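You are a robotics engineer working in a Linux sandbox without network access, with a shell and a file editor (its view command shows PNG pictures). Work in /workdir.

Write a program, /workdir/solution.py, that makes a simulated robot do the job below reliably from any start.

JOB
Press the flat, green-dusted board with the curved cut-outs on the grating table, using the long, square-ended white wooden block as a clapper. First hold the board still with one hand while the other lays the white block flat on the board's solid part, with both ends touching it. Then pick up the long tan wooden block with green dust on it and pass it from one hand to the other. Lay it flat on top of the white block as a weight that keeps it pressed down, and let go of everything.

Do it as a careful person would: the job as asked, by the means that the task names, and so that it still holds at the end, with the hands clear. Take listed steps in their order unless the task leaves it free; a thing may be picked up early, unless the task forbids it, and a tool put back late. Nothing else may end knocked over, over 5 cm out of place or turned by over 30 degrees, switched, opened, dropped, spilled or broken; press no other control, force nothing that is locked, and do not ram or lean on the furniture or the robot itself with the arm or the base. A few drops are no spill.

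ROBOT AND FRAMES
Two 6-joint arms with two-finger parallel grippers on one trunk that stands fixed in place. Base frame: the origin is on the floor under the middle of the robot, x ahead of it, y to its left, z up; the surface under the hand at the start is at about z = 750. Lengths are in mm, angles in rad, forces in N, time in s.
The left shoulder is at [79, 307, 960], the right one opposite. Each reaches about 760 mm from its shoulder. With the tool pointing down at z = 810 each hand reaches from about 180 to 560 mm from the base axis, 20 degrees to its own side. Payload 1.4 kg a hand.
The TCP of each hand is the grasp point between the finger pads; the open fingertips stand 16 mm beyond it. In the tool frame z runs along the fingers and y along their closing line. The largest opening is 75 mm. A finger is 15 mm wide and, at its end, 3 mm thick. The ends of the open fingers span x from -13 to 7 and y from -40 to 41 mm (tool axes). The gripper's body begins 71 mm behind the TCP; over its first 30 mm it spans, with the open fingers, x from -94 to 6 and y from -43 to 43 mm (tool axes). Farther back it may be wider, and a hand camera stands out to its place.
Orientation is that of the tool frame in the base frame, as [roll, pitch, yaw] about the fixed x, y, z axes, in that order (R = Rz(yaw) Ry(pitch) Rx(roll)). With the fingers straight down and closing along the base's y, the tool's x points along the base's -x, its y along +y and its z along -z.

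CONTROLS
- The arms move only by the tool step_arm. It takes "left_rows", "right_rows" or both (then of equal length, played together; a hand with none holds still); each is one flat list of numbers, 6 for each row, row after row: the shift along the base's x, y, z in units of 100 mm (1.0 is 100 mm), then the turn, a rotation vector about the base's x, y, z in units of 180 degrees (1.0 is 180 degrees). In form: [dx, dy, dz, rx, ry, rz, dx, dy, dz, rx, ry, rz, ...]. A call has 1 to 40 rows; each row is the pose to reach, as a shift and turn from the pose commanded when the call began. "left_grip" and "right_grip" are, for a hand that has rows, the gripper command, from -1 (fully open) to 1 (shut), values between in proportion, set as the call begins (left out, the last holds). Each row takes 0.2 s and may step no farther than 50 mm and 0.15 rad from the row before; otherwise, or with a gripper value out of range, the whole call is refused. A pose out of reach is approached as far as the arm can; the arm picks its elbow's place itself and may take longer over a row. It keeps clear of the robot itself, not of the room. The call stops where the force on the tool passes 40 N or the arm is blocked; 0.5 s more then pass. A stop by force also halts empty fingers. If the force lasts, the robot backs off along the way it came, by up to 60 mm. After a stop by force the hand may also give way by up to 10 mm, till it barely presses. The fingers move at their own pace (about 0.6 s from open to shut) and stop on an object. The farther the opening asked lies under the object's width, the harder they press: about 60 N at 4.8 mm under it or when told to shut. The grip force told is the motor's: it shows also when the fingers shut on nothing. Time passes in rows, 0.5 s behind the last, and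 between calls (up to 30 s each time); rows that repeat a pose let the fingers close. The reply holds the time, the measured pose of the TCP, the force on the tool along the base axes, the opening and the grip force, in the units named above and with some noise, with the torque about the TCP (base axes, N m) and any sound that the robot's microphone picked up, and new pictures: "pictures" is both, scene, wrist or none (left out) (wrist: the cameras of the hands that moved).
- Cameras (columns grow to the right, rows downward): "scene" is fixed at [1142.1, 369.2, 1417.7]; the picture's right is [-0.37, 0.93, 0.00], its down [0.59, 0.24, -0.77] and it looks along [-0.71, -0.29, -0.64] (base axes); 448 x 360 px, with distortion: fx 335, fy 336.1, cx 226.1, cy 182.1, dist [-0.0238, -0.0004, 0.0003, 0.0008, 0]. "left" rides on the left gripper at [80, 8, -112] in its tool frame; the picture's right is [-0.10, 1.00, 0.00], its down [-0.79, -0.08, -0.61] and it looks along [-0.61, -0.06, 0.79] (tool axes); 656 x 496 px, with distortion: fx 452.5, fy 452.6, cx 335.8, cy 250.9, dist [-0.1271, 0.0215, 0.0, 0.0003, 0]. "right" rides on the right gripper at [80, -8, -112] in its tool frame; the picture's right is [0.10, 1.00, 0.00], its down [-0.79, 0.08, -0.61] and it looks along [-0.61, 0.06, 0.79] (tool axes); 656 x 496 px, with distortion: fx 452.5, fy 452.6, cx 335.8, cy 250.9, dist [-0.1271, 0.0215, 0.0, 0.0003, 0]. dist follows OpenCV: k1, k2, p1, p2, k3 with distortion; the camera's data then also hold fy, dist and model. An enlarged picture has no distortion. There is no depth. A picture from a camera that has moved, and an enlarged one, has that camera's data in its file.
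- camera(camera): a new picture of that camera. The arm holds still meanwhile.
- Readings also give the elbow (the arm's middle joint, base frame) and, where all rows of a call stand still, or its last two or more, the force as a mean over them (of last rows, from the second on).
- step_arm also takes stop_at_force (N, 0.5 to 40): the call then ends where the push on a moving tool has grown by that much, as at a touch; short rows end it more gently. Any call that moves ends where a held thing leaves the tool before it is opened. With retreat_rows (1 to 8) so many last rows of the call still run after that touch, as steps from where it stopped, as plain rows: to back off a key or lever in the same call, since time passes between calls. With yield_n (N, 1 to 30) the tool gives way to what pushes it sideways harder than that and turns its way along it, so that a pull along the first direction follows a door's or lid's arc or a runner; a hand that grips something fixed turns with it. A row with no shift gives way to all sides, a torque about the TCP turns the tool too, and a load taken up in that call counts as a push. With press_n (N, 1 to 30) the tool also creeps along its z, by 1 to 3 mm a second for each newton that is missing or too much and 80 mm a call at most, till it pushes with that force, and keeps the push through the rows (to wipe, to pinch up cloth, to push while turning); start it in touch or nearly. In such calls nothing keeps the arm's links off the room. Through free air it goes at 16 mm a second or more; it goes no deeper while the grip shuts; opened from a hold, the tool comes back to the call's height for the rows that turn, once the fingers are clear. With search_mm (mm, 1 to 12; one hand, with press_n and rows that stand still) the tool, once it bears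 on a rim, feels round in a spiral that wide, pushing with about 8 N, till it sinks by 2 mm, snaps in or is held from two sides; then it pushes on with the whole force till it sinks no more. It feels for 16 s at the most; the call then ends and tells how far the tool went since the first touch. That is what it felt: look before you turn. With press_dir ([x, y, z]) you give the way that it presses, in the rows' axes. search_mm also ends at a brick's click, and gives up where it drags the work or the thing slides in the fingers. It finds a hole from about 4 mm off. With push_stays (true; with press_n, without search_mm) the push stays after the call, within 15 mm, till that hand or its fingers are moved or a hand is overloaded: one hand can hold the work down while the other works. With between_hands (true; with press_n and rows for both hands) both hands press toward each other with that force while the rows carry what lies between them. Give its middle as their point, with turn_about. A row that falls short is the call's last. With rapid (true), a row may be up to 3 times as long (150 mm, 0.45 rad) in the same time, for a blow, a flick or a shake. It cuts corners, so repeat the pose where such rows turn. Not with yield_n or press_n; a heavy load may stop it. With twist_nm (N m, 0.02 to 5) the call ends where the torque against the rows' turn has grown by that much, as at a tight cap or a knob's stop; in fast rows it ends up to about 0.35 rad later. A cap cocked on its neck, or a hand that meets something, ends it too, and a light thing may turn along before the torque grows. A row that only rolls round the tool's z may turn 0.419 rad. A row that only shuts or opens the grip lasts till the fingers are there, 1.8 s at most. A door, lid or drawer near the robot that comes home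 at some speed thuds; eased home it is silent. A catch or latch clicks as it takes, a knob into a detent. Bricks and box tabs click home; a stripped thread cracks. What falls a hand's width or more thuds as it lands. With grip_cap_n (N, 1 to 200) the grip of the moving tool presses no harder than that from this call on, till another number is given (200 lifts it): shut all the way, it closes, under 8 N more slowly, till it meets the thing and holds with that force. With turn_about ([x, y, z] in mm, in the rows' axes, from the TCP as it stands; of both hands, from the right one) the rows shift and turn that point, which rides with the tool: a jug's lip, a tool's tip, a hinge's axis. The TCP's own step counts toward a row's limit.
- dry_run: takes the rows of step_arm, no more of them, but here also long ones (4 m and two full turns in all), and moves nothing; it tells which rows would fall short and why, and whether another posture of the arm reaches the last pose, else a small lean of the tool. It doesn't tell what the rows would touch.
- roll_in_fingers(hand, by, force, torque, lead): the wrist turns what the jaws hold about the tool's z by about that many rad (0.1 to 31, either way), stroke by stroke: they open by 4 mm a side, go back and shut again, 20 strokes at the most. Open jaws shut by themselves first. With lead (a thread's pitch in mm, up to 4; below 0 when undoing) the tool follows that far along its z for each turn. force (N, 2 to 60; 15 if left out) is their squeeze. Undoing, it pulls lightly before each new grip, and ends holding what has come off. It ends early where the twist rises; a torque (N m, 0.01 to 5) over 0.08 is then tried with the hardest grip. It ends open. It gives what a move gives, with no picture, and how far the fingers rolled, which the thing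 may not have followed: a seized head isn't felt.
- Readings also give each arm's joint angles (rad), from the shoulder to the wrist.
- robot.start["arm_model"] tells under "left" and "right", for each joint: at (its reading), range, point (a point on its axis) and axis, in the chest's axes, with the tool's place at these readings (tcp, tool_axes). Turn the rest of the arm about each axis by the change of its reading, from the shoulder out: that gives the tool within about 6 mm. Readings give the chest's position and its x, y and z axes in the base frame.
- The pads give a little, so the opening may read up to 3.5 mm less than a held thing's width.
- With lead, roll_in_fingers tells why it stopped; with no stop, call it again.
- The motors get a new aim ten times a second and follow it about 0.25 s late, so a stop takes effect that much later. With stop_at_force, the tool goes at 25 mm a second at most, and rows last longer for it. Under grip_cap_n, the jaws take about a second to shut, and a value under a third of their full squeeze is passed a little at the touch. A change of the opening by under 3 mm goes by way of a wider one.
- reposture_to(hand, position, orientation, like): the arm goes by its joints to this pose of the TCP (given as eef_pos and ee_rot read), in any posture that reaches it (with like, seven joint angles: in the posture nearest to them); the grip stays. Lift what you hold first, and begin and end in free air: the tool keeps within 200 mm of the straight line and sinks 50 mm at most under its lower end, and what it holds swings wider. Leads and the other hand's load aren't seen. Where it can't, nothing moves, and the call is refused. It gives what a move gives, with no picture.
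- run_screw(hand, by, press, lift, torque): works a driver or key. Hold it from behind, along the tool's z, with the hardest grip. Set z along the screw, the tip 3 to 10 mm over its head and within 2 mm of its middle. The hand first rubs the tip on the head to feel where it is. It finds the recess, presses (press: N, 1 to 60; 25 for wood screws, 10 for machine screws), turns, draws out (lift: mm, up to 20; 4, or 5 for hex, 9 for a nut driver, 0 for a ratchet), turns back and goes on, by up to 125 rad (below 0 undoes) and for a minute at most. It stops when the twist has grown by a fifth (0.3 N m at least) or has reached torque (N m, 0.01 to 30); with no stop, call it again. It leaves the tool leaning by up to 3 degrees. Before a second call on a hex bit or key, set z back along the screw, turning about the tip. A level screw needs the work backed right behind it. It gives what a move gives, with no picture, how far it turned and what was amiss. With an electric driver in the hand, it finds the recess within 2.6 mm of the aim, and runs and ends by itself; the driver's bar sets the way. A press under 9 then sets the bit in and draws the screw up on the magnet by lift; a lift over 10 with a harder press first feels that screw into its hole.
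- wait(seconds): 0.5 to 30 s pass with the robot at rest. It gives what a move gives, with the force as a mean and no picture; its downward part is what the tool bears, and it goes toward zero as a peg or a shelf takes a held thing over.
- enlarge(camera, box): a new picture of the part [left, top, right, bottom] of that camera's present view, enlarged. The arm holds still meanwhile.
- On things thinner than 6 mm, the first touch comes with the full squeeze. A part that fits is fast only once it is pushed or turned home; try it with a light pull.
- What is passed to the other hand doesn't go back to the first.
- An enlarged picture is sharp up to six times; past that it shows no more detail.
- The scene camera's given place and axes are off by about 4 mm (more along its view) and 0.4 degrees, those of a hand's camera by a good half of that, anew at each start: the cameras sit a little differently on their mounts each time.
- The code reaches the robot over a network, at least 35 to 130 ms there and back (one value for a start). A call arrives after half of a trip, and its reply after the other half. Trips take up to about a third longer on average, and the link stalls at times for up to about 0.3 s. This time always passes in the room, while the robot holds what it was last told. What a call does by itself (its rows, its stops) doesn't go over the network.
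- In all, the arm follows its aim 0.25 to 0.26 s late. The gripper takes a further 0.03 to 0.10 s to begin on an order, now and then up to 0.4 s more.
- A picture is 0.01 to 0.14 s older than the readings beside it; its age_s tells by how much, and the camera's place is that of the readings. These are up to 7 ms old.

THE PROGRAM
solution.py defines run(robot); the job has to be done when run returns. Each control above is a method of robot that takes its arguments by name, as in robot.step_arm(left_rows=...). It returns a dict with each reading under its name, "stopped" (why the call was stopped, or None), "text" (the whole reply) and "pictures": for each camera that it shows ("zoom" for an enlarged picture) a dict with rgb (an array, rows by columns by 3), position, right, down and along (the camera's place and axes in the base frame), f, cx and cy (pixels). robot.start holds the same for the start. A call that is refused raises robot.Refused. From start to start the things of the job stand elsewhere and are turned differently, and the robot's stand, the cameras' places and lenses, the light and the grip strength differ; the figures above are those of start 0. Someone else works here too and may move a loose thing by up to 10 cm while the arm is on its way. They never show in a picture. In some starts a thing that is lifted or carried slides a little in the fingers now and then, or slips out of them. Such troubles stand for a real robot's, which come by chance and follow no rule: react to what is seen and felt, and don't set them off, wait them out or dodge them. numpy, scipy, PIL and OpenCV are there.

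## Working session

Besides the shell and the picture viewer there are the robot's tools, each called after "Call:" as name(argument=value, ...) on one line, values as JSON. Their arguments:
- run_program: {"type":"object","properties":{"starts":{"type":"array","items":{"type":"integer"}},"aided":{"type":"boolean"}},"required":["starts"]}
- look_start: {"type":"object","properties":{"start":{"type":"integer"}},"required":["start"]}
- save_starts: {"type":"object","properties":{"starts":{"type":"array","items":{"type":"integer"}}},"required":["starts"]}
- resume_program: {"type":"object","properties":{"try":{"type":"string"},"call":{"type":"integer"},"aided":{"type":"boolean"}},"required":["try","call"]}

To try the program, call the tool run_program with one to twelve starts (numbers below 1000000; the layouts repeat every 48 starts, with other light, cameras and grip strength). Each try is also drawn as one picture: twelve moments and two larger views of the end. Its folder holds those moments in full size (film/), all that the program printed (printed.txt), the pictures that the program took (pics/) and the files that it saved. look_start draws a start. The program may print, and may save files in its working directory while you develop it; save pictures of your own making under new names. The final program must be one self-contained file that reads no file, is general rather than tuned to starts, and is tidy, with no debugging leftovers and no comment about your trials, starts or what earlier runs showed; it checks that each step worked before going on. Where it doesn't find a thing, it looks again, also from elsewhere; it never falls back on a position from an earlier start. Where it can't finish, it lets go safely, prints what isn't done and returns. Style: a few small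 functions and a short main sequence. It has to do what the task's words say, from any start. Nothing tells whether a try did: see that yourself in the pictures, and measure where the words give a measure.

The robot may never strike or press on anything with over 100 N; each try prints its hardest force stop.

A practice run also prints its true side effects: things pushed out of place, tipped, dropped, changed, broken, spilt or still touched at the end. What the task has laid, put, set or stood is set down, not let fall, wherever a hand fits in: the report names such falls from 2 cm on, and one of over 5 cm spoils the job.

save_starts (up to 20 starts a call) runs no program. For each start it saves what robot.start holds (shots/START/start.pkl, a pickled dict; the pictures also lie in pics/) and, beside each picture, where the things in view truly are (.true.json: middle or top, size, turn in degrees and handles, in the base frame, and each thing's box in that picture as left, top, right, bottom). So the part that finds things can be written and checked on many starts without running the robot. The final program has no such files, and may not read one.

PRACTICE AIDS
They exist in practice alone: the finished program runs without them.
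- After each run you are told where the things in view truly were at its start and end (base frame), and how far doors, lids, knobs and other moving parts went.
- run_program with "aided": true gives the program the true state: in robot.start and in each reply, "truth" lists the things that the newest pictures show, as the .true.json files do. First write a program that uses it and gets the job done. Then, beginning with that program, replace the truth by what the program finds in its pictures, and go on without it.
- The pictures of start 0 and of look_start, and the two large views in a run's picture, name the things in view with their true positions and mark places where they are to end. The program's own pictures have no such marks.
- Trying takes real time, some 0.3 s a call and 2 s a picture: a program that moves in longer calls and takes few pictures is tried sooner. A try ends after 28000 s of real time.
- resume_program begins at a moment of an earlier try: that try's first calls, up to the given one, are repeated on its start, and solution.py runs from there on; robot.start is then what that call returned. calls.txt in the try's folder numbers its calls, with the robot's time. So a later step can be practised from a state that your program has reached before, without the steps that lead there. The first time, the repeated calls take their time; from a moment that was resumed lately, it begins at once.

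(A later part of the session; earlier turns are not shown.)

View /workdir/dev/a.png

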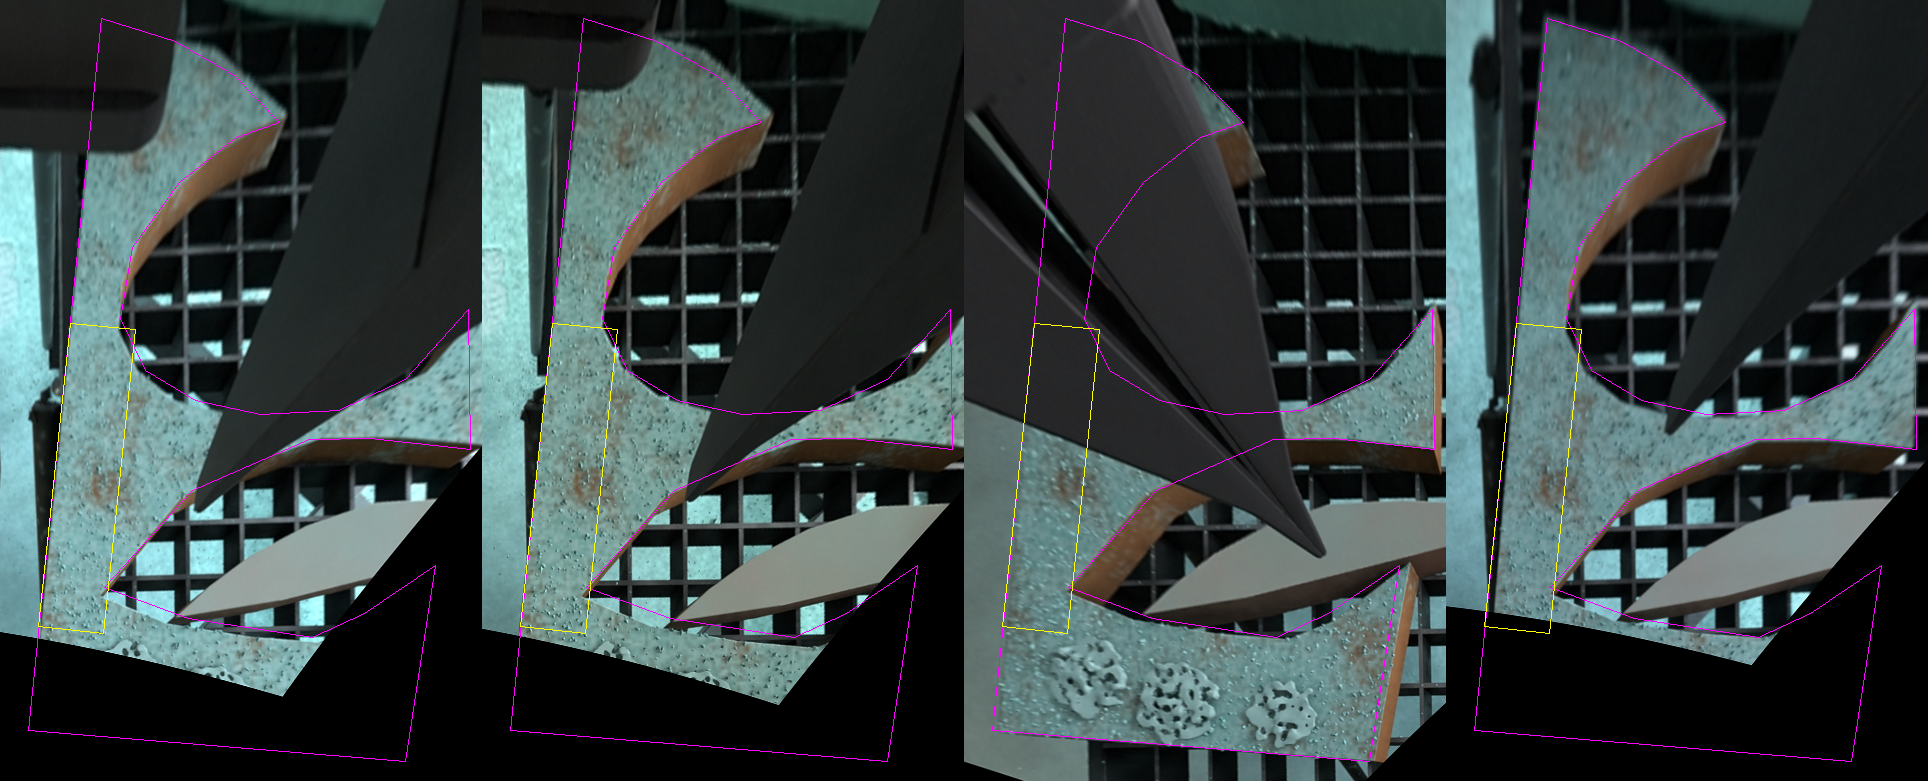

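```bash
cd /workdir/dev && cat core.py
```

```text
"""Lay the white block on the held board, then pass the dusty block between the hands and stack it on top.

Poses are 4x4 matrices in the base frame (mm). A block's x axis runs along it, its z axis up.
A hand's z axis runs from the TCP back along the fingers, its x axis away from its camera.
"""
import cv2
import numpy as np
from numpy.linalg import inv, norm
from scipy.spatial.transform import Rotation

TABLE = 750.0
CARRY_HEIGHT = 885.0


class Trouble(Exception):
    """A step did not work."""


def frame(x=0.0, y=0.0, z=0.0, heading=0.0, pitch=0.0, roll=0.0):
    pose = np.eye(4)
    pose[:3, :3] = Rotation.from_euler("ZYX", [heading, pitch, roll], degrees=True).as_matrix()
    pose[:3, 3] = x, y, z
    return pose


def parts(pose):
    """x, y, z, heading, pitch and roll of a pose."""
    return np.r_[pose[:3, 3], Rotation.from_matrix(pose[:3, :3]).as_euler("ZYX", degrees=True)]


def raised(pose, by):
    return frame(z=by) @ pose


def aligned(pose, heading):
    """The same block, described from the end that makes it point nearest to this heading."""
    return pose if np.cos(np.radians(parts(pose)[3] - heading)) > 0 else pose @ frame(heading=180)

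#VISION

# ---------------------------------------------------------------- moving

BODY = [(x, y, z) for x in (-6, 94) for y in (-60, 60) for z in (68, 100)]
FINGER = np.array([(-7, 0, -16), (13, 4, -16), (-12, 0, 65), (-12, 23, 65), (90, 0, 71), (90, 23, 71)])


class Hand:
    def __init__(self, robot, side, readings):
        self.robot, self.side, self.readings = robot, side, readings
        self.sign = 1 if side == "left" else -1
        self.tilt = np.eye(3)
        self.load, self.grasp = None, None

    def read(self, name):
        return self.readings[f"{self.side}_{name}"]

    @property
    def pose(self):
        pose = frame(*self.read("eef_pos"))
        pose[:3, :3] = self.tilt @ Rotation.from_euler("xyz", self.read("ee_rot")).as_matrix() @ np.diag([-1, 1, -1])
        return pose

    def outward(self, pose):
        """Heading from the arm's foot to a pose."""
        return np.degrees(np.arctan2(pose[1, 3] - 300 * self.sign, pose[0, 3] - 60))

    def rows(self, goals, stride, swing):
        here, rows = self.pose, []
        last = parts(here)
        for goal in map(parts, goals):
            way = goal - last
            count = int(max(norm(way[:3]) / stride, norm(way[3:]) / swing)) + 1
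            for share in np.arange(1, count + 1) / count:
                pose = frame(*(last + share * way))
                turn = Rotation.from_matrix(pose[:3, :3] @ here[:3, :3].T).as_rotvec()
                rows.append(np.r_[(pose - here)[:3, 3] / 100, self.tilt.T @ turn / np.pi])
            last = goal
        return np.array(rows)

    def step(self, rows, **options):
        reply = self.robot.step_arm(**{f"{self.side}_rows": np.ravel(rows).tolist()}, **options)
        self.readings.update(reply)
        return reply

    def reaches(self, *goals):
        rows = self.rows(goals, 150, 30)
        return "every row is in reach" in self.robot.dry_run(**{f"{self.side}_rows": rows.ravel().tolist()})["text"]

    def move(self, *goals, stride=35):
        stopped = self.step(self.rows(goals, stride, 7)[:40])["stopped"]
        if stopped:
            raise Trouble(f"the {self.side} hand was stopped: {stopped}")

    def settle(self, goal, stride=35):
        """Move, then take out what the soft joints leave over."""
        for _ in range(3):
            self.move(goal, stride=stride)
            off = parts(inv(goal) @ self.pose)
            if norm(off[:3]) < 2.5 and norm(off[3:]) < 1.2:
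                return
        if norm(off[:3]) > 12:
            raise Trouble(f"the {self.side} hand does not get to its place")

    def fingers(self, command):
        self.step(np.zeros(6), **{f"{self.side}_grip": command})

    def release(self):
        self.fingers(-1)
        self.load = None

    def gripping(self):
        return 38 < self.read("grip_width") < 57 and self.read("gripper_force") > 10

    def look(self):
        """A picture from this hand; the grating in it shows how the hand is truly turned."""
        reply = self.robot.camera(camera=self.side)
        self.readings.update(reply)
        picture, half = dict(reply["pictures"][self.side]), self.read("grip_width") / 2
        pose = self.pose
        pose[:3, :3] = self.tilt.T @ pose[:3, :3]
        picture["hidden"] = [silhouette(picture, pose, BODY)]
        picture["hidden"] += [silhouette(picture, pose, (FINGER + (0, half, 0)) * (1, s, 1)) for s in (1, -1)]
        if self.load:
            picture["hidden"].append(silhouette(picture, pose @ self.grasp, self.load.corners * 1.05))
        tilt = grating_tilt(picture)
        if tilt is not None:
            self.tilt = tilt
        for axis in ("right", "down", "along"):
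            picture[axis] = self.tilt @ picture[axis]
        picture["position"] = pose[:3, 3] + self.tilt @ (picture["position"] - pose[:3, 3])
        return picture

    def take(self, block, pose):
        """Shut the fingers on a block, which they centre and square up."""
        self.fingers(1)
        along, _, up, _, pitch, _ = parts(inv(self.pose) @ pose)
        self.load, self.grasp = block, frame(along, 0, up, pitch=pitch)
        self.check_load()

    def check_load(self):
        """Look how the held block sits in the fingers now; returns the picture."""
        picture, block = self.look(), self.load
        if not self.gripping():
            self.load = None
            raise Trouble(f"the {block.name} is not in the {self.side} hand")
        along, _, up, _, pitch, _ = parts(self.grasp)
        guess = self.pose @ frame(along, 0, up, pitch=pitch)
        seen = find(dict(picture, hidden=picture["hidden"][:1]), block, guess, (20, 5, 18, 2, 15, 2))
        if seen is not None:
            self.grasp = inv(self.pose) @ seen
        print('      grasp', parts(inv(self.grasp)).round(1))
        return picture

    def carry(self, place, **options):
        self.move(place @ inv(self.grasp), **options)

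    def park(self):
        x, y, z, *turn = parts(self.pose)
        self.move(frame(x, y, max(z, 900), *turn), frame(320, 380 * self.sign, 990))


# ---------------------------------------------------------------- the job

STRIP = frame(-68, 123, 11 + 24, -6)
HOLD_SPOT = frame(-205, -100, 11)
HANDOVER = frame(370, -90, CARRY_HEIGHT, 90)


def grip_on(lean, offset=48):
    """The hand's pose on a block: behind the middle and leaning back, which leaves room for the other hand."""
    return frame(-offset, 0, 4, pitch=-lean)


def overview(pose, lean=15):
    """A hand pose from which the camera sees a thing's surroundings."""
    x, y, z, heading, *_ = parts(pose)
    return frame(x, y, z + 150, heading, -lean)


def locate(robot, thing):
    picture = robot.camera(camera="scene")["pictures"]["scene"]
    pose = find(picture, thing, *thing.area)
    if pose is None:
        raise Trouble(f"the {thing.name} was not found")
    return pose


def plan_grip(hand, pose):
    """The block's pose, seen from the end to hold it by, and a grip on it that the arm reaches; or None."""
    near_end = aligned(pose, hand.outward(pose))
    for lean in ((30, 22) if hand.side == "left" else (28, 20, 10, 0)):
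        grip = grip_on(lean, 45 if hand.side == "left" else 48 + 0.6 * (28 - lean))
        for end in (near_end, near_end @ frame(heading=180)):
            goal = end @ grip
            if hand.reaches(raised(goal, 120), raised(goal, -10)):
                return end, grip
    return None


def pick(hand, block, pose, grip):
    hand.release()
    for _ in range(3):
        hand.move(overview(pose @ grip))
        expected, pose = pose, find(hand.look(), block, pose, (110, 110, 10, 40, 0, 0))
        if pose is None:
            raise Trouble(f"the {block.name} is not where it was seen")
        if norm((pose - expected)[:3, 3]) < 30:
            break
    hand.move(raised(pose @ grip, 60))
    pose = find(hand.look(), block, pose, (20, 15, 12, 6, 0, 0))
    if pose is None:
        raise Trouble(f"the {block.name} is not under the hand")
    hand.settle(raised(pose @ grip, 45))
    hand.settle(pose @ grip, stride=15)
    hand.take(block, pose)
    hand.carry(frame(*pose[:2, 3], CARRY_HEIGHT + 10, parts(pose)[3]), stride=20)
    hand.check_load()


def pass_over(right, left, block):
    right.carry(HANDOVER, stride=30)
    right.check_load()
    right.carry(HANDOVER)
    pose = aligned(right.pose @ right.grasp, -90)
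    left.release()
    for back, spread in ((60, (25, 25, 20, 8, 8, 4)), (25, (10, 10, 10, 4, 4, 3))):
        left.move(pose @ frame(-back, 0, back + 10) @ grip_on(30))
        pose = find(left.look(), block, pose, spread)
        if pose is None or not right.gripping():
            raise Trouble(f"the left hand does not see the {block.name} in the right hand")
    offset = next((o for o in (46, 50, 54, 58, 64) if left.reaches(pose @ grip_on(30, o - 4))), 70)
    print('offset', offset)
    left.settle(pose @ grip_on(30, offset), stride=15)
    left.take(block, pose)
    right.release()
    right.move(frame(0, -60, 60) @ right.pose, stride=20)
    right.park()
    left.check_load()


def hold_board(hand, board):
    """Press the shut fingertips on the board's near corner; returns the board's pose."""
    hand.fingers(1)
    for _ in range(3):
        spot = board @ HOLD_SPOT
        touch = frame(*spot[:3, 3], hand.outward(spot), -25) @ frame(z=16)
        hand.move(overview(touch, 15))
        expected, board = board, find(hand.look(), BOARD, board, (110, 110, 12, 20, 0, 0))
        if board is None:
            raise Trouble("the board is not where it was seen")
        if norm((board - expected)[:3, 3]) < 30:
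            break
    touch = frame(*(board @ HOLD_SPOT)[:3, 3], hand.outward(spot), -25) @ frame(z=16)
    hand.move(raised(touch, 40))
    hand.settle(raised(touch, 14), stride=15)
    hand.step(np.zeros((10, 6)), press_n=10, press_dir=[0, 0, -1], push_stays=True)
    if abs(hand.pose[2, 3] - touch[2, 3]) > 14:
        raise Trouble("the fingertips did not come to rest on the board")
    return board


def set_down(hand, block, place):
    """Lower the held block until it rests, let go and draw back."""
    for height in (45, 14):
        hand.carry(raised(place, height), stride=20)
        hand.check_load()
    hand.settle(raised(place, 12) @ inv(hand.grasp))
    inward = frame(heading=hand.outward(hand.pose))[:3, 0] * -10
    start = hand.pose
    hand.step(hand.rows([frame(*inward) @ raised(start, -32)], 4, 7), stop_at_force=12)
    hand.look()
    hand.release()
    hand.move(raised(hand.pose, 80), stride=15)


def inspect(hand, block, place):
    hand.move(overview(place @ frame(-90, 0, -20), 12))
    picture = hand.look()
    find(picture, BOARD, place @ inv(STRIP) @ frame(z=0 if block is WHITE else -46.5), (30, 30, 12, 8, 0, 0))
    return find(picture, block, place, (30, 30, 12, 10, 0, 0))


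def fetch(robot, left, right, block, hands):
    pose = locate(robot, block)
    for hand in hands:
        plan = plan_grip(hand, pose)
        if plan:
            print(block.name, hand.side, parts(plan[0] @ plan[1]).round())
            pick(hand, block, *plan)
            if hand is right:
                pass_over(right, left, block)
            return
    raise Trouble(f"the {block.name} is out of reach")


def run(robot):
    readings = dict(robot.start)
    left, right = Hand(robot, "left", readings), Hand(robot, "right", readings)
    board = locate(robot, BOARD)
    right.park()
    left.move(overview(board @ STRIP @ frame(-90, 0, -20), 12))
    board = find(left.look(), BOARD, board, (40, 40, 12, 5, 0, 0))
    left.park()
    fetch(robot, left, right, WHITE, (left, right))
    left.carry(board @ STRIP @ frame(-30, 70, 110, pitch=12), stride=30)
    hold_board(right, board)
    find(left.check_load(), BOARD, board, (40, 40, 12, 5, 0, 0))
    set_down(left, WHITE, board @ STRIP)
    white = inspect(left, WHITE, board @ STRIP)
    right.park()
    left.park()
    fetch(robot, left, right, DUSTY, (right,))
    place = white @ frame(z=46.5)
    left.carry(place @ frame(-50, -120, 70, pitch=10), stride=30)
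    find(left.check_load(), WHITE, white, (30, 30, 10, 10, 0, 0))
    set_down(left, DUSTY, place)
    inspect(left, DUSTY, place)
    left.park()
```

```bash
cd /workdir/dev && cat vision.py && cat patch.py && cat build.py && cat tr.sh && cat sh2.py && cat ev.py && cat common.py
```

```text
# ---------------------------------------------------------------- seeing

def ramp(value, zero, one):
    return np.clip((value - zero) / (one - zero), 0, 1)


def tints(rgb, blur):
    """Warmth (red over blue), greenness and brightness of the blurred picture."""
    red, green, blue = cv2.split(np.log(cv2.GaussianBlur(rgb.astype(np.float32), (0, 0), blur) + 6))
    return red - blue, 2 * green - red - blue, np.exp((red + green + blue) / 3)


def colour_masks(rgb, scale):
    """How well each pixel fits each kind of surface; scale is in pixels per mm."""
    warm, green, light = tints(rgb, 0.7)
    mean_warm, mean_green, _ = tints(rgb, max(2 * scale, 0.7))
    lit = 0.5 * ramp(light, 30, 60) + 0.5 * ramp(light, 60, 130)
    return {
        "wood": ramp(warm, 0.08, 0.3) * ramp(light, 12, 24),
        "white": lit * ramp(green, 0.18, 0.09) * ramp(warm, 0.4, 0.22) * ramp(warm, -0.25, -0.13),
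        "dusty": lit * ramp(mean_green, 0.04, 0.12) * ramp(mean_warm, -0.24, -0.08) * ramp(mean_warm, 0.6, 0.3),
        "green": ramp(light, 40, 80) * ramp(green, 0.1, 0.2) * ramp(warm, 0.15, -0.05),
    }


class Thing:
    """An upright prism, kept as points round each face with the edge's direction and the face's normal."""

    def __init__(self, name, outline, height, top_colour, side_colours, area):
        self.name, self.height, self.area = name, height, area
        top = np.c_[outline, np.full(len(outline), height / 2)]
        low = top - [0, 0, height]
        faces = [(top, top_colour)]
        faces += [(np.array([top[i - 1], low[i - 1], low[i], top[i]]), c) for i, c in enumerate(side_colours)]
        self.corners, self.rims = np.r_[top, low], {}
        spacing = norm(top - np.roll(top, 1, 0), axis=1).sum() / 160
        for face, colour in faces:
            normal = np.cross(face, np.roll(face, -1, 0)).sum(0)
            for a, b in zip(face, np.roll(face, -1, 0)):
                count = int(norm(b - a) / spacing) + 1
                self.rims.setdefault(colour, []).extend(
                    (a + (b - a) * (i + 0.5) / count, (b - a) / norm(b - a), normal) for i in range(count))
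        self.rims = {colour: np.array(rim, np.float32) for colour, rim in self.rims.items()}


def rectangle(length, width):
    return np.array([(1, 1), (-1, 1), (-1, -1), (1, -1)]) * (length / 2, width / 2)


BOARD_OUTLINE = [(-286, -122), (-135, -145), (-172, -90), (-190, -50), (-176, 45), (-152, 110), (-77, 42), (-38, -48),
                 (-37, -95), (-46, -172), (62, -170), (8, -122), (-16, -70), (-19, -10), (-8, 40), (15, 78), (55, 97),
                 (110, 88), (160, 52), (194, 8), (206, -25), (242, 10), (268, 55), (286, 112), (-262, 168)]
BOARD = Thing("board", BOARD_OUTLINE, 22, "green", ["wood"] * 25, (frame(620, 80, TABLE + 11), (220, 220, 0, 30, 0, 0)))
WHITE = Thing("white block", rectangle(235, 50), 48, "white", ["wood", "white"] * 2,
              (frame(450, -170, TABLE + 24), (250, 480, 0, 100, 0, 0)))
DUSTY = Thing("dusty block", rectangle(228, 50), 45, "dusty", ["wood"] * 4,
              (frame(450, -170, TABLE + 22.5), (250, 480, 0, 100, 0, 0)))


def camera_axes(picture):
    return np.array([picture["right"], picture["down"], picture["along"]])


def pixels(picture, points):
    """Columns and rows of points given in the camera's axes, with x, y and z along the second last index."""
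    depth = np.where(points[..., 2, :] > 15, points[..., 2, :], np.nan)
    x, y = points[..., 0, :] / depth, points[..., 1, :] / depth
    k1, k2 = map(float, picture.get("dist", (0, 0))[:2])
    square = x * x + y * y
    bend = 1 + square * (k1 + k2 * square)
    return picture["f"] * bend * x + picture["cx"], picture.get("fy", picture["f"]) * bend * y + picture["cy"]


def contrast(picture, mask, rim, turns, centres, reach):
    """For many poses: the mask just inside less the mask just outside each rim point; NaN where out of sight."""
    axes = camera_axes(picture)
    turns, centres = (axes @ turns).astype(np.float32), ((centres - picture["position"]) @ axes.T).astype(np.float32)
    facing = -np.einsum("nij,ni->nj", turns, centres) @ rim[:, 2].T > (rim[:, 0] * rim[:, 2]).sum(1)
    u, v = pixels(picture, turns @ rim[:, 0].T + centres[..., None])
    u_on, v_on = pixels(picture, turns @ (rim[:, 0] + rim[:, 1]).T + centres[..., None])
    gain = float(reach) / (np.hypot(u_on - u, v_on - v) + 1e-6)
    du, dv = (v_on - v) * gain, (u - u_on) * gain
    inside, outside = (cv2.remap(mask, np.nan_to_num(u + s * du, nan=-9), np.nan_to_num(v + s * dv, nan=-9),
                                 cv2.INTER_LINEAR, borderValue=np.nan) for s in (1, -1))
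    return np.where(facing, inside - outside, np.nan)


def silhouette(picture, pose, corners):
    """The outline, in the picture, of the convex body with these corners."""
    points = np.asarray(corners) @ pose[:3, :3].T + pose[:3, 3] - picture["position"]
    outline = np.column_stack(pixels(picture, camera_axes(picture) @ points.T))
    return cv2.convexHull(np.nan_to_num(outline).clip(-5000, 5000).astype(np.int32))


def clear_view(picture):
    """1 where the picture shows the room, NaN where the gripper or its load is in the way."""
    clear = np.ones(picture["rgb"].shape[:2], np.float32)
    for outline in picture.get("hidden", ()):
        cv2.fillConvexPoly(clear, outline, np.nan)
    return clear


def fit(picture, thing, guess, spread):
    """The pose within spread of the guess (in mm and degrees, as in frame) that fits best, and how well."""
    random, spread = np.random.default_rng(0), np.array(spread, float)
    scale = picture["f"] / norm(guess[:3, 3] - picture["position"])
    masks, clear = colour_masks(picture["rgb"], scale), clear_view(picture)
    grain = np.array([1, 0.6, 0.6, 0.5, 0.4, 0.4])
    tries = random.uniform(-1, 1, (int(np.clip(np.prod(1 + spread / grain / 5), 2000, 40000)), 6))
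    for blur in (12, 10, 8, 6, 5, 4, 3, 3, 2, 2, 1.5, 1.2, 1, 0.8, 0.8):
        reach = max(blur * scale, 1.5)
        soft = {colour: cv2.GaussianBlur(masks[colour], (0, 0), 0.4 * reach) * clear for colour in thing.rims}
        scores = []
        for shifts in np.array_split(tries * spread, len(tries) // 4000 + 1):
            turns = guess[:3, :3] @ Rotation.from_euler("ZYX", shifts[:, 3:], degrees=True).as_matrix()
            centres = guess[:3, 3] + shifts[:, :3] @ guess[:3, :3].T
            steps = np.hstack([contrast(picture, soft[colour], rim[::int(blur / 3) + 1], turns, centres, reach)
                               for colour, rim in thing.rims.items()])
            scores.append(np.nansum(steps, 1) / steps.shape[1])
        tries = tries[np.argsort(0.001 * (tries ** 2).sum(1) - np.concatenate(scores))][:2000]
        distinct = np.unique(np.round(tries * spread / (grain * blur ** 2 / 3)), axis=0, return_index=True)[1]
        best = tries[np.sort(distinct)[:int(20 * blur) + 20]]
        a, b, c = best[(random.random((3, 800)) ** 2 * len(best)).astype(int)]
        jitter = np.minimum(grain * blur / (spread + 1e-6), 0.3) * random.normal(size=a.shape) * random.random((800, 1))
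        tries = np.r_[best, np.clip(a + 0.5 * (b - c) * random.integers(0, 2, (800, 1)) + jitter, -1, 1)]
    pose = guess @ frame(*best[0] * spread)
    steps = np.hstack([contrast(picture, soft[colour], rim, pose[None, :3, :3], pose[None, :3, 3], max(3 * scale, 1.5))
                       for colour, rim in thing.rims.items()])
    seen = np.isfinite(steps).sum()
    return pose, np.nansum(steps) / max(seen, 60), seen


def find(picture, thing, guess, spread):
    pose, score, seen = fit(picture, thing, guess, spread)
    print('      score %.2f %d' % (score, seen))
    return pose if score > 0.15 else None


def rays(picture, points):
    lens = np.array([[picture["f"], 0, picture["cx"]], [0, picture["fy"], picture["cy"]], [0, 0, 1]])
    flat = cv2.undistortPoints(points.astype(float).reshape(-1, 1, 2), lens, np.array(picture["dist"]))[:, 0]
    directions = np.c_[flat, np.ones(len(flat))] @ camera_axes(picture)
    return directions / norm(directions, axis=1, keepdims=True)


def grating_tilt(picture):
    """The small turn that makes the grating's bars run along x and y; None if too few of them are seen."""
    grey = (16 * np.sqrt(cv2.cvtColor(picture["rgb"], cv2.COLOR_RGB2GRAY).astype(float))).astype(np.uint8)
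    lines = cv2.createLineSegmentDetector().detect(grey)[0].reshape(-1, 2, 2)
    length = norm(lines[:, 0] - lines[:, 1], axis=1)
    u, v = lines.mean(1).astype(int).T
    clear = cv2.blur(np.isnan(clear_view(picture)).astype(np.float32), (17, 17))[v, u] < 0.01
    first, last = rays(picture, lines[:, 0]), rays(picture, lines[:, 1])
    keep = clear & (length > 12) & (first[:, 2] < -0.15)
    planes, middles, length = np.cross(first, last)[keep], (first + last)[keep] / 2, length[keep]
    planes /= norm(planes, axis=1, keepdims=True)
    turn, each = np.eye(3), np.arange(len(planes))
    for tolerance in np.radians([6, 5, 4, 3, 3, 2, 2, 1.5, 1, 1, 0.7, 0.7, 0.5, 0.5]):
        normals, lever = planes @ turn.T, np.sqrt(1 - (middles @ turn.T)[:, :2] ** 2)
        axis = np.argmin(abs(normals[:, :2] / lever), axis=1)
        miss = (normals[:, :2] / lever)[each, axis]
        slope = np.cross(normals, np.eye(3)[axis]) / lever[each, axis, None]
        weighted = slope.T * np.minimum(length, 40) / (1 + (miss / tolerance) ** 2) ** 2
        turn = Rotation.from_rotvec(-np.linalg.solve(weighted @ slope + np.eye(3), weighted @ miss)).as_matrix() @ turn
    quality = np.linalg.eigvalsh(weighted @ slope)[0]
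    print('      tilt', np.degrees(Rotation.from_matrix(turn).as_rotvec()).round(1), round(quality))
    return turn if quality > 100 else None


# ---- development only
import pickle, sys, time, traceback
LOG=[]; TRUTH={}
import builtins
_OUT=open('trace.txt','w')
def print(*a,**k):
    builtins.print(*a,file=_OUT,flush=True)
    if not str(a[0]).startswith((' ','1','2','3','4','5','6','7','8','9')): builtins.print(*a)
KEY={'white block':'white wooden block','dusty block':'dusty wooden block','board':'routed offcut'}
def _stack():
    return '/'.join(f.name for f in traceback.extract_stack() if f.filename==traceback.extract_stack()[-1].filename and f.name not in ('_stack','run','_run','call','find','<genexpr>','step','<lambda>'))
def _f(v): return '['+' '.join('%.1f'%x for x in v)+']'
class Spy:
    def __init__(s,r): s._r=r; s.start=r.start; s.Refused=r.Refused; s.n=0
    def __getattr__(s,name):
        def call(**k):
            r=getattr(s._r,name)(**k); s.n+=1
            for t in r.get('truth') or []: TRUTH[t['name']]=dict(t,at=r.get('time_s'))
            if name=='dry_run':
                if 'every row' not in r['text']: print('      dry',r['text'][:160].replace('\n',' '))
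                return r
            h='left' if 'left_rows' in k or k.get('camera')=='left' else 'right'
            if name=='step_arm':
                extra=[x for x in r['text'].split('\n') if not x.startswith(('time_s','left_','right_','chest','stops so far','left joints','right joints'))]
                print('%3d %5.1f %s %s p%s F%s w%.1f %.0f'%(s.n,r['time_s'],_stack(),h[0].upper(),_f(r[h+'_eef_pos']),_f(r[h+'_wrist_force']),r[h+'_grip_width'],r[h+'_gripper_force']),extra or '')
            if r.get('pictures'): LOG.append(dict(kind='pic',n=s.n,tag=_stack(),reply=r))
            return r
        return call
_find=find
def find(picture,thing,guess,spread,*a,**k):
    t0=time.process_time(); got=_find(picture,thing,guess,spread,*a,**k); t0=time.process_time()-t0
    t=TRUTH.get(KEY[thing.name]); true=None
    if t:
        g=parts(guess); yaw=(t['yaw']-g[3]+90)%180-90+g[3]
        true=frame(*t['centre'],yaw,*(g[4:] if t['tilt']>0 else (0,0)))
    print('      find',_stack(),thing.name,'guess',_f(parts(guess)),'got',None if got is None else _f(parts(got)),'%.1fs'%t0,('true %s yaw %s tilt %s z %s at %s'%(t['centre'],t['yaw'],t['tilt'],t['foot_top_z'],t['at'])) if t else '')
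    LOG.append(dict(kind='find',tag=_stack(),thing=thing.name,guess=guess,spread=spread,got=got,truth=t,args=(a,k),picture=picture))
    return true if USE_TRUTH and t else got
_run=run
def run(robot):
    for t in robot.start.get('truth') or []: TRUTH[t['name']]=dict(t,at=0)
    try: _run(Spy(robot))
    except Exception: traceback.print_exc(file=sys.stdout)
    finally: pickle.dump(LOG,open('log.pkl','wb'))
import sys
mode=sys.argv[1]; vis=sys.argv[2] if len(sys.argv)>2 else 'vision.py'
s=open('/workdir/dev/core.py').read().replace('#VISION\n','\n'+open('/workdir/dev/'+vis).read()+'\n')
if mode!='final': s+=open('/workdir/dev/patch.py').read()+'USE_TRUTH=%s\n'%(mode=='truth')
open('/workdir/solution.py','w').write(s); compile(s,'s','exec')
#!/bin/bash
# tr.sh RUN from to : compact trace
awk '/^      (tilt|score|grasp)/{printf " |%s",$0;next}{printf "\n%s",$0}' /workdir/runs/$1/trace.txt | sed -e 's/  */ /g' -e 's/fetch\///g' -e 's/\.0\([] ,]\)/\1/g' -e 's/guess \[[^]]*\] //' -e 's/ at None//' -e 's/ z \[[^]]*\]//' -e 's/check_load/chk/g' -e 's/ block//' | awk -v a=${2:-0} -v b=${3:-999} '{if($1+0>0)n=$1+0} n>=a&&n<=b' | cut -c1-${4:-260}
import pickle,sys
from sheet import sheet
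L=pickle.load(open(f'/workdir/runs/{sys.argv[1]}/log.pkl','rb'))
ims=[('%d %s %s'%(e['n'],e['tag'].replace('fetch/',''),c),p['rgb']) for e in L if e['kind']=='pic' for c,p in e['reply']['pictures'].items()]
if len(sys.argv)>2: ims=[i for i in ims if eval(sys.argv[2],dict(t=i[0],n=int(i[0].split()[0])))]
print(len(ims)); sheet(ims,int(sys.argv[3]) if len(sys.argv)>3 else 5,360)
import pickle,sys,glob,time,cv2,numpy as np
src=open('/workdir/dev/core.py').read().replace('#VISION\n',open('/workdir/dev/vision.py').read())
exec(src)
from sheet import sheet
TH={t.name:t for t in (WHITE,DUSTY,BOARD)}
def draw(c,thing,pose,im=None,col=(255,0,255)):
    im=c['rgb'].copy() if im is None else im
    rim=np.concatenate(list(thing.rims.values())); P=rim[:,0]@pose[:3,:3].T+pose[:3,3]
    vis=((c['position']-P)*(rim[:,2]@pose[:3,:3].T)).sum(1)>0
    u,v=pixels(c,camera_axes(c)@(P-c['position']).T)
    for a,b in zip(u[vis],v[vis]):
        if np.isfinite(a) and abs(a)<5000 and abs(b)<5000: cv2.circle(im,(int(round(a)),int(round(b))),2 if im.shape[1]>500 else 0,col,-1)
    return im
def entries(pat):
    for r in sorted(glob.glob('/workdir/runs/'+pat)):
        try: L=pickle.load(open(r+'/log.pkl','rb'))
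        except Exception: continue
        n=0
        for e in L:
            if e['kind']=='pic': n=e['n']; rep=e['reply']
            else: e['n']=n; e['run']=r.split('/')[-1].replace('_start','s'); e['reply']=rep; yield e
def f(v): return '['+' '.join('%5.1f'%x for x in v)+']'
if __name__=='__main__':
    ims=[]
    for e in entries(sys.argv[1]):
        if not eval(sys.argv[2],dict(t=e['tag'],n=e['n'],th=e['thing'],r=e['run'])): continue
        th=TH[e['thing']]; t0=time.time(); pose,sc,seen=fit(e['picture'],th,e['guess'],e['spread'],*e['args'][0],**e['args'][1])[:3]; t=e['truth']; p=parts(pose)
        print(e['run'],e['n'],e['tag'].replace('fetch/','')[:22].ljust(22),th.name[:5],'err',f(np.r_[p[:3]-t['centre'],(p[3]-t['yaw']+90)%180-90]),'pitch/roll',f(p[4:]),'tilt',t['tilt'],'%.2f %d %.1fs'%(sc,seen,time.time()-t0))
        ims.append(('%s %d %.2f'%(e['run'],e['n'],sc),draw(e['picture'],th,pose)))
    sheet(ims[:30],6,300)
import pickle, json, numpy as np, cv2
def load(s):
    return pickle.load(open(f'/workdir/shots/{s}/start.pkl','rb'))
def truth(s):
    d={}
    for c in ('scene','left','right'):
        for t in json.load(open(f'/workdir/shots/{s}/pics/000_{c}.true.json'))['things']:
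            d.setdefault(t['name'],t)
    return d
def project(cam,P):
    P=np.asarray(P,float); d=P-cam['position']
    z=d@cam['along']; x=d@cam['right']/z; y=d@cam['down']/z
    k=cam.get('dist',None)
    if k is not None:
        r2=x*x+y*y; g=1+k[0]*r2+k[1]*r2*r2+k[4]*r2**3
        x,y=x*g+2*k[2]*x*y+k[3]*(r2+2*x*x), y*g+k[2]*(r2+2*y*y)+2*k[3]*x*y
    return np.stack([cam['f']*x+cam['cx'],cam.get('fy',cam['f'])*y+cam['cy']],-1)
def topview(cam,z,x0,x1,y0,y1,res=1.0):
    xs=np.arange(x1,x0,-res); ys=np.arange(y1,y0,-res)
    X,Y=np.meshgrid(xs,ys,indexing='ij')
    uv=project(cam,np.stack([X,Y,np.full_like(X,z)],-1)).astype(np.float32)
    return cv2.remap(cam['rgb'],uv[...,0],uv[...,1],cv2.INTER_CUBIC)
```

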